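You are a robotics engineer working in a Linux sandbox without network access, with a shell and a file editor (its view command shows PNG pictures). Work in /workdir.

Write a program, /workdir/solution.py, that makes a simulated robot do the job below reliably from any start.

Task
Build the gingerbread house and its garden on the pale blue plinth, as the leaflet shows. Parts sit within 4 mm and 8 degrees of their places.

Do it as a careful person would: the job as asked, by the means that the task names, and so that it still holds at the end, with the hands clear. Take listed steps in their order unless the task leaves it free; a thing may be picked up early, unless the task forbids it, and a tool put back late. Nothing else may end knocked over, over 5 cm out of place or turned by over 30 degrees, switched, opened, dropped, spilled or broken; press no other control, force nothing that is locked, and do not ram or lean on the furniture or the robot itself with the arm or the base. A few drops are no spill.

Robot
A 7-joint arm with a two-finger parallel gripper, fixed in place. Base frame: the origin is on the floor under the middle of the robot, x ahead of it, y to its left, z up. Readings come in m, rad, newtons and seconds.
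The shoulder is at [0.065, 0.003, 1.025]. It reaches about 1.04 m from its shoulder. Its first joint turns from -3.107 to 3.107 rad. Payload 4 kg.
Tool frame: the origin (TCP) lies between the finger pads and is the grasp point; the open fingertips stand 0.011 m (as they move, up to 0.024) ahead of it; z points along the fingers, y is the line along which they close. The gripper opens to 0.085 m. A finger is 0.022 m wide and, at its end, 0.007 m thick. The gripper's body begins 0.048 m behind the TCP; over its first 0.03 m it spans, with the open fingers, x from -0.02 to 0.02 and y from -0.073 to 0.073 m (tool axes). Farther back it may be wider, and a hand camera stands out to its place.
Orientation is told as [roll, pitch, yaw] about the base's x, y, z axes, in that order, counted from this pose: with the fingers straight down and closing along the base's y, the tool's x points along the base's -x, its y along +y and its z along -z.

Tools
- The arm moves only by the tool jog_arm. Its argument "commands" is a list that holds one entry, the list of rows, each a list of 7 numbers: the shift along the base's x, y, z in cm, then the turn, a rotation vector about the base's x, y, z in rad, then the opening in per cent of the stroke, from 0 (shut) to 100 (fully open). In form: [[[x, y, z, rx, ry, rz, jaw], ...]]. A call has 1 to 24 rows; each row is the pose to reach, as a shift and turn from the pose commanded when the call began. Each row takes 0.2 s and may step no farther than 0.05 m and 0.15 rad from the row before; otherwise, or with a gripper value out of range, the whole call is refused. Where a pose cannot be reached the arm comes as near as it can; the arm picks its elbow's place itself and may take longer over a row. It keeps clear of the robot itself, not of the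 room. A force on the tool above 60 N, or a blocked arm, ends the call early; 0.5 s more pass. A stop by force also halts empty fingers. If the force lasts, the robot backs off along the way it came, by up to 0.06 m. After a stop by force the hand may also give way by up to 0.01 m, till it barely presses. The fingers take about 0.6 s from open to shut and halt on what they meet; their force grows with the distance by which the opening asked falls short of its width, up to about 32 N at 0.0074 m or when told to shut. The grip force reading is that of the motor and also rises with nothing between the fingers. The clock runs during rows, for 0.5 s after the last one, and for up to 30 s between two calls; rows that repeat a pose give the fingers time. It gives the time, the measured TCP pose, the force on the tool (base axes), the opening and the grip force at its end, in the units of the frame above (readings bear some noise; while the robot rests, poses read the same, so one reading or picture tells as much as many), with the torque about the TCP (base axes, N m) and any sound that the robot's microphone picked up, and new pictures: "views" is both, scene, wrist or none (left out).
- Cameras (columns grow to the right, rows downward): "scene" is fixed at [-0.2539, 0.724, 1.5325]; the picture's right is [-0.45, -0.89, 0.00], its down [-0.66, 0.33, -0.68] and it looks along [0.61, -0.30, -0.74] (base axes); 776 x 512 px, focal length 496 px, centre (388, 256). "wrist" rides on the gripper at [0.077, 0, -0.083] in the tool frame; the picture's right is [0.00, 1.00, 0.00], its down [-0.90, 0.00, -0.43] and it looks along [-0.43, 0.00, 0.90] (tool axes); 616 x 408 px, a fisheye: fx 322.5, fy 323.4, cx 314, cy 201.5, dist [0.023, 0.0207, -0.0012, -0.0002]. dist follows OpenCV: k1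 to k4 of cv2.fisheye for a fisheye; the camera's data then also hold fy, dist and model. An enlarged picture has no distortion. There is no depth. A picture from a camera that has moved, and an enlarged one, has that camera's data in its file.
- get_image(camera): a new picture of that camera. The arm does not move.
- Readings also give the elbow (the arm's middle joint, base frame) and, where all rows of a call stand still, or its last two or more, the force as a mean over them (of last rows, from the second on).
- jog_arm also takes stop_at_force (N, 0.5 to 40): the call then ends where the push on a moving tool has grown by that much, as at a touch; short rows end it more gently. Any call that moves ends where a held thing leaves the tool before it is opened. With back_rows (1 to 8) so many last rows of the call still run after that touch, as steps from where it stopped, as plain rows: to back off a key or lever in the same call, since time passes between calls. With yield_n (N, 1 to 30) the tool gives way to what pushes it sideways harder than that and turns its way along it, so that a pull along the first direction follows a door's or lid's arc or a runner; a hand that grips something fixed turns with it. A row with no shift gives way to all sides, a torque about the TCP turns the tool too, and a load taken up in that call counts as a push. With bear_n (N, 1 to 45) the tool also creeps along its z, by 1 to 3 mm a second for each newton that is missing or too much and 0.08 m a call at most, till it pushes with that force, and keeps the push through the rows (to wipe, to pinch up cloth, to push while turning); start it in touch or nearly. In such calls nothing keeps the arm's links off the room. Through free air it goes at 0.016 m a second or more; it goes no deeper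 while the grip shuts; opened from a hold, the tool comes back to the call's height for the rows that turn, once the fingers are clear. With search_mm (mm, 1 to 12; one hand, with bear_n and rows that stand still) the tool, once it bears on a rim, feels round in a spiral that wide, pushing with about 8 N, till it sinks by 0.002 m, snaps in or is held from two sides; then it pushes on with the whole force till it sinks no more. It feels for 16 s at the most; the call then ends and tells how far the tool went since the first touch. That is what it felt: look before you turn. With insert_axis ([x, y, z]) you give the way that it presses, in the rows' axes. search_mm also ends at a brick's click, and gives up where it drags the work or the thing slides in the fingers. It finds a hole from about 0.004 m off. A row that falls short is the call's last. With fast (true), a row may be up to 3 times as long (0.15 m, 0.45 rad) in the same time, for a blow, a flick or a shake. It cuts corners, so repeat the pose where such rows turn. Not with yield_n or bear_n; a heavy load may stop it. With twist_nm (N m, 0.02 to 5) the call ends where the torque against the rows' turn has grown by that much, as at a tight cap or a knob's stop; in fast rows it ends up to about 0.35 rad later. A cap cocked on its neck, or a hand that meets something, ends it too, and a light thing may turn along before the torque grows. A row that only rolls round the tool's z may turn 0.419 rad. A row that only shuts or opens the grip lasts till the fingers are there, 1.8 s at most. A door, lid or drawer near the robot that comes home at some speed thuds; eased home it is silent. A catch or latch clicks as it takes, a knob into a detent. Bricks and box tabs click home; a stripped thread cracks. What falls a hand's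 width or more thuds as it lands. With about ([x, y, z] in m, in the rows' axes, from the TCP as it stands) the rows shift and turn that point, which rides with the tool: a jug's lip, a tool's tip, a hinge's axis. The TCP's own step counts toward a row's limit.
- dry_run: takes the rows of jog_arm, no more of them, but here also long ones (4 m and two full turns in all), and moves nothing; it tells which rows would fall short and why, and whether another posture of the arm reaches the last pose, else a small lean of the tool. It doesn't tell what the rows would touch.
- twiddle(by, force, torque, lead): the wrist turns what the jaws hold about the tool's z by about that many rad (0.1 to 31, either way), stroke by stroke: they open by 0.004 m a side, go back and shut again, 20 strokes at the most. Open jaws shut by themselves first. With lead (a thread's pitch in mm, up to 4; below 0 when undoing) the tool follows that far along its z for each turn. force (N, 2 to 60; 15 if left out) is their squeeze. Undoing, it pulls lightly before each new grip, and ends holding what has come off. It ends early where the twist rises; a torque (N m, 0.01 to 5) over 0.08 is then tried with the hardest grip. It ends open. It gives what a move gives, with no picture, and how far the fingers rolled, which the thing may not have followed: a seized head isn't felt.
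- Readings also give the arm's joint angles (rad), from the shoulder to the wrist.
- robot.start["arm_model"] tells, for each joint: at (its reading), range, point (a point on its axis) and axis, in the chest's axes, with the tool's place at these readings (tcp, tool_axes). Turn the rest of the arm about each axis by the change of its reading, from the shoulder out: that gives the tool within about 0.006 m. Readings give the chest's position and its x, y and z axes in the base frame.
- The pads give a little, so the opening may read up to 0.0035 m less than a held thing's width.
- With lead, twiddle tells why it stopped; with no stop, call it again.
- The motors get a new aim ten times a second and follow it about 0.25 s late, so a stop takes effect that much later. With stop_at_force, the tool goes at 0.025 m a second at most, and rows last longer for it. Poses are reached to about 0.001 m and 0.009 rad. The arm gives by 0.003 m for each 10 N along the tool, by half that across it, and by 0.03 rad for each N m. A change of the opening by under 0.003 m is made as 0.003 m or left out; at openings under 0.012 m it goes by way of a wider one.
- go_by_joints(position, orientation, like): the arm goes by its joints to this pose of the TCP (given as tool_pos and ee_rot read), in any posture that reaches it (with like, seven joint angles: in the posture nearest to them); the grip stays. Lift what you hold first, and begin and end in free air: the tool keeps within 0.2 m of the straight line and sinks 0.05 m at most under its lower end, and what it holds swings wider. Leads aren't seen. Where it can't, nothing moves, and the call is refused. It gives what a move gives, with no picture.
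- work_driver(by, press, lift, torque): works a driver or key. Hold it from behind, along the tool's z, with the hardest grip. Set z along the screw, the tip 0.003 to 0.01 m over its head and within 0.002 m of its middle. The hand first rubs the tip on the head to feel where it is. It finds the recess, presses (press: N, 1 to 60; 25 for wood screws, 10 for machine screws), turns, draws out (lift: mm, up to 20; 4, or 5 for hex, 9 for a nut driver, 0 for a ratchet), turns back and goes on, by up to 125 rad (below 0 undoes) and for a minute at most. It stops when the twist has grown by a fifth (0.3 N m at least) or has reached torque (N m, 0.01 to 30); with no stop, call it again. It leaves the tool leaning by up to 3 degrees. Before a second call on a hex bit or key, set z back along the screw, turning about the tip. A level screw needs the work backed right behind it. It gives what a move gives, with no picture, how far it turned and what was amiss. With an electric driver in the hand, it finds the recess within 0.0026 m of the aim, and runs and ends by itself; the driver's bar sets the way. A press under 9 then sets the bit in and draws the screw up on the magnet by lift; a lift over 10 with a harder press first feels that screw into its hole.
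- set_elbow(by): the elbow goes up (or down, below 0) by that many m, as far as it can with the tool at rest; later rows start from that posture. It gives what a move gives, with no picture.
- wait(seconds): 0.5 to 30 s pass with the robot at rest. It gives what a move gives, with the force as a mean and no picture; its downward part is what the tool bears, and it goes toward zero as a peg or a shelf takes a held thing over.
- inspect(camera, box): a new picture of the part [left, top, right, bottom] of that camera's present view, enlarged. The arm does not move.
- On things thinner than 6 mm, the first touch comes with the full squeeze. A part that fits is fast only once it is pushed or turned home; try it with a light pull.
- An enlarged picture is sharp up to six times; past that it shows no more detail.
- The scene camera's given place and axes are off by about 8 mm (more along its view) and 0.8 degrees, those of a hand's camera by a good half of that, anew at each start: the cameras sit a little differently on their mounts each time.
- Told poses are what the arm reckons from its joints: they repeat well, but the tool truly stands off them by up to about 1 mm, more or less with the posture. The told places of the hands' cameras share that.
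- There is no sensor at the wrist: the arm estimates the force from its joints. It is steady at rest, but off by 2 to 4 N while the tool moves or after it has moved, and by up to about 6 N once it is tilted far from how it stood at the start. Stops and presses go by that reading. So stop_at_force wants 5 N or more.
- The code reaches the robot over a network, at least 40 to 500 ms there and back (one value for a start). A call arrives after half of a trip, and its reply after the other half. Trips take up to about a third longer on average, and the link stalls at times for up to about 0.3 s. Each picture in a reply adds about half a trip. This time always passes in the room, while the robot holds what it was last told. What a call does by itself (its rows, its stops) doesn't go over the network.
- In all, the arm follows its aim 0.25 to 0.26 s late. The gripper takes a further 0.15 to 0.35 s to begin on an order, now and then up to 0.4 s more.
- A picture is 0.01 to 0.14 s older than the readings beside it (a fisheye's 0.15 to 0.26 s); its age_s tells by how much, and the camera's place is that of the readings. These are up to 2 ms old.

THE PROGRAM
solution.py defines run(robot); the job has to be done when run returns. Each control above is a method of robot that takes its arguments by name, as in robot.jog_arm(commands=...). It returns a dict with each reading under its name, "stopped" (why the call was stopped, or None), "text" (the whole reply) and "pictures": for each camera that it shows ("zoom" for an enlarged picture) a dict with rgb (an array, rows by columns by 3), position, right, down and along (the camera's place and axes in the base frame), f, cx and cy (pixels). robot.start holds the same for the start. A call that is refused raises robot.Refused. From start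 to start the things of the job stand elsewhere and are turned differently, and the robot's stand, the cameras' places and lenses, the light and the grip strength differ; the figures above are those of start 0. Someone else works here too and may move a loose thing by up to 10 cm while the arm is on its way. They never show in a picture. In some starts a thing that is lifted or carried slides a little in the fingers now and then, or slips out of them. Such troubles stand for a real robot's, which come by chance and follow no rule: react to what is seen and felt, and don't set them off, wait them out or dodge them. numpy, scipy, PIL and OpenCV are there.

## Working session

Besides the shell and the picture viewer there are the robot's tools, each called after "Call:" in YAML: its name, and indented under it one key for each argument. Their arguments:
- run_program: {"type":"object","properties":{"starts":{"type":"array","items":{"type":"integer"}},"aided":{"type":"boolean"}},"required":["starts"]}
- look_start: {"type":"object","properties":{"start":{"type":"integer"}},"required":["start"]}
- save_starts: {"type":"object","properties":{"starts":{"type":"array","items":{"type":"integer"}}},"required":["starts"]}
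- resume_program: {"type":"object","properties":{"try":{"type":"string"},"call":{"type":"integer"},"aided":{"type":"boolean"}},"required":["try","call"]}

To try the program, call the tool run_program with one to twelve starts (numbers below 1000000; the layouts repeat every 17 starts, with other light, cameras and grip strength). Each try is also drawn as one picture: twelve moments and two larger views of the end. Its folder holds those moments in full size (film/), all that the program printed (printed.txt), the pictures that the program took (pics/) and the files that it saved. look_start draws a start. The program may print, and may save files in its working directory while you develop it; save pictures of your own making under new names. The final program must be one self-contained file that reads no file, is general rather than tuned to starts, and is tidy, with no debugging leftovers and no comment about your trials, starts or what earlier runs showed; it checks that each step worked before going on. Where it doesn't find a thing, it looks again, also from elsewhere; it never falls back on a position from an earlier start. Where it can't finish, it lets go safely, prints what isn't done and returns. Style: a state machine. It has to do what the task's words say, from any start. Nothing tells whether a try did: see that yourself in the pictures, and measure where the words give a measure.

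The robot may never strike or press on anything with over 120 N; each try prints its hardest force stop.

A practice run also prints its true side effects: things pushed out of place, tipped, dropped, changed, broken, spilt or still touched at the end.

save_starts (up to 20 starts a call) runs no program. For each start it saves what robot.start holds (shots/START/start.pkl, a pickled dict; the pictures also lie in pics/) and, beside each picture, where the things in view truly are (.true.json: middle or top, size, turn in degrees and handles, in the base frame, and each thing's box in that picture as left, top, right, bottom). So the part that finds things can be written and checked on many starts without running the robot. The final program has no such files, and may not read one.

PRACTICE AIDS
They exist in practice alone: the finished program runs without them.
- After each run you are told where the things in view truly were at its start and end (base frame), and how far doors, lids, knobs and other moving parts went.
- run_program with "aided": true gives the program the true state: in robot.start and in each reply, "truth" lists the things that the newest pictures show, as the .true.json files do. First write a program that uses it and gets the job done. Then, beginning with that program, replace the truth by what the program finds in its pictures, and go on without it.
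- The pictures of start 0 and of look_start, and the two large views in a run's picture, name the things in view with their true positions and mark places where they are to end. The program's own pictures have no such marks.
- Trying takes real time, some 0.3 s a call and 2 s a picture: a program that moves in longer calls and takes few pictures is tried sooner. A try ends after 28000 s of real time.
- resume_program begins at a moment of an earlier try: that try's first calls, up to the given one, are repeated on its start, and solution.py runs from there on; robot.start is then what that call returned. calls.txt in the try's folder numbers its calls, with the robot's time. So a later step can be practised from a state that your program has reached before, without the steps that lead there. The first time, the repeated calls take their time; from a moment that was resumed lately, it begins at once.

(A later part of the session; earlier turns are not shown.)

View /workdir/pics/m2.png

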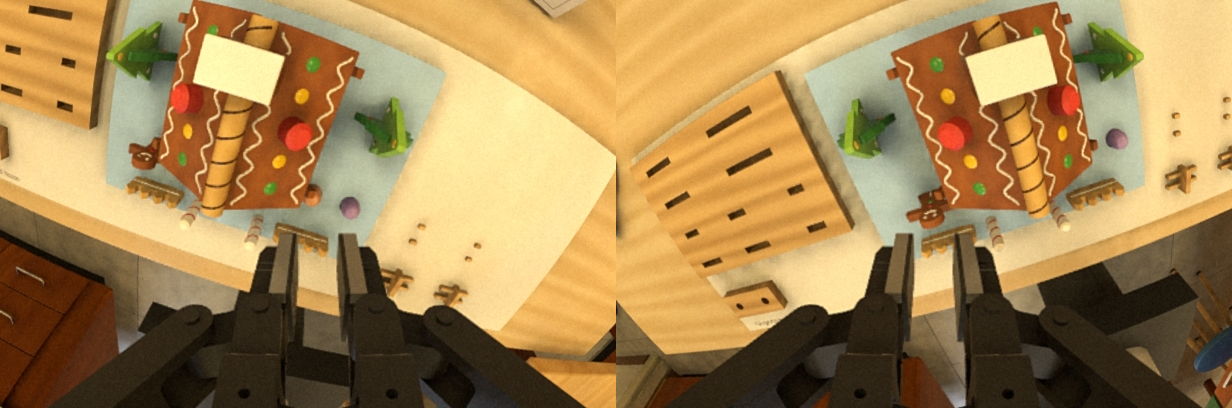

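```bash
cd /workdir && cmp solution.py runs/058_start177/solution.py && cmp solution.py solution_final_b.py && echo "solution.py is the file that was tried"
```

```text
solution.py is the file that was tried
```

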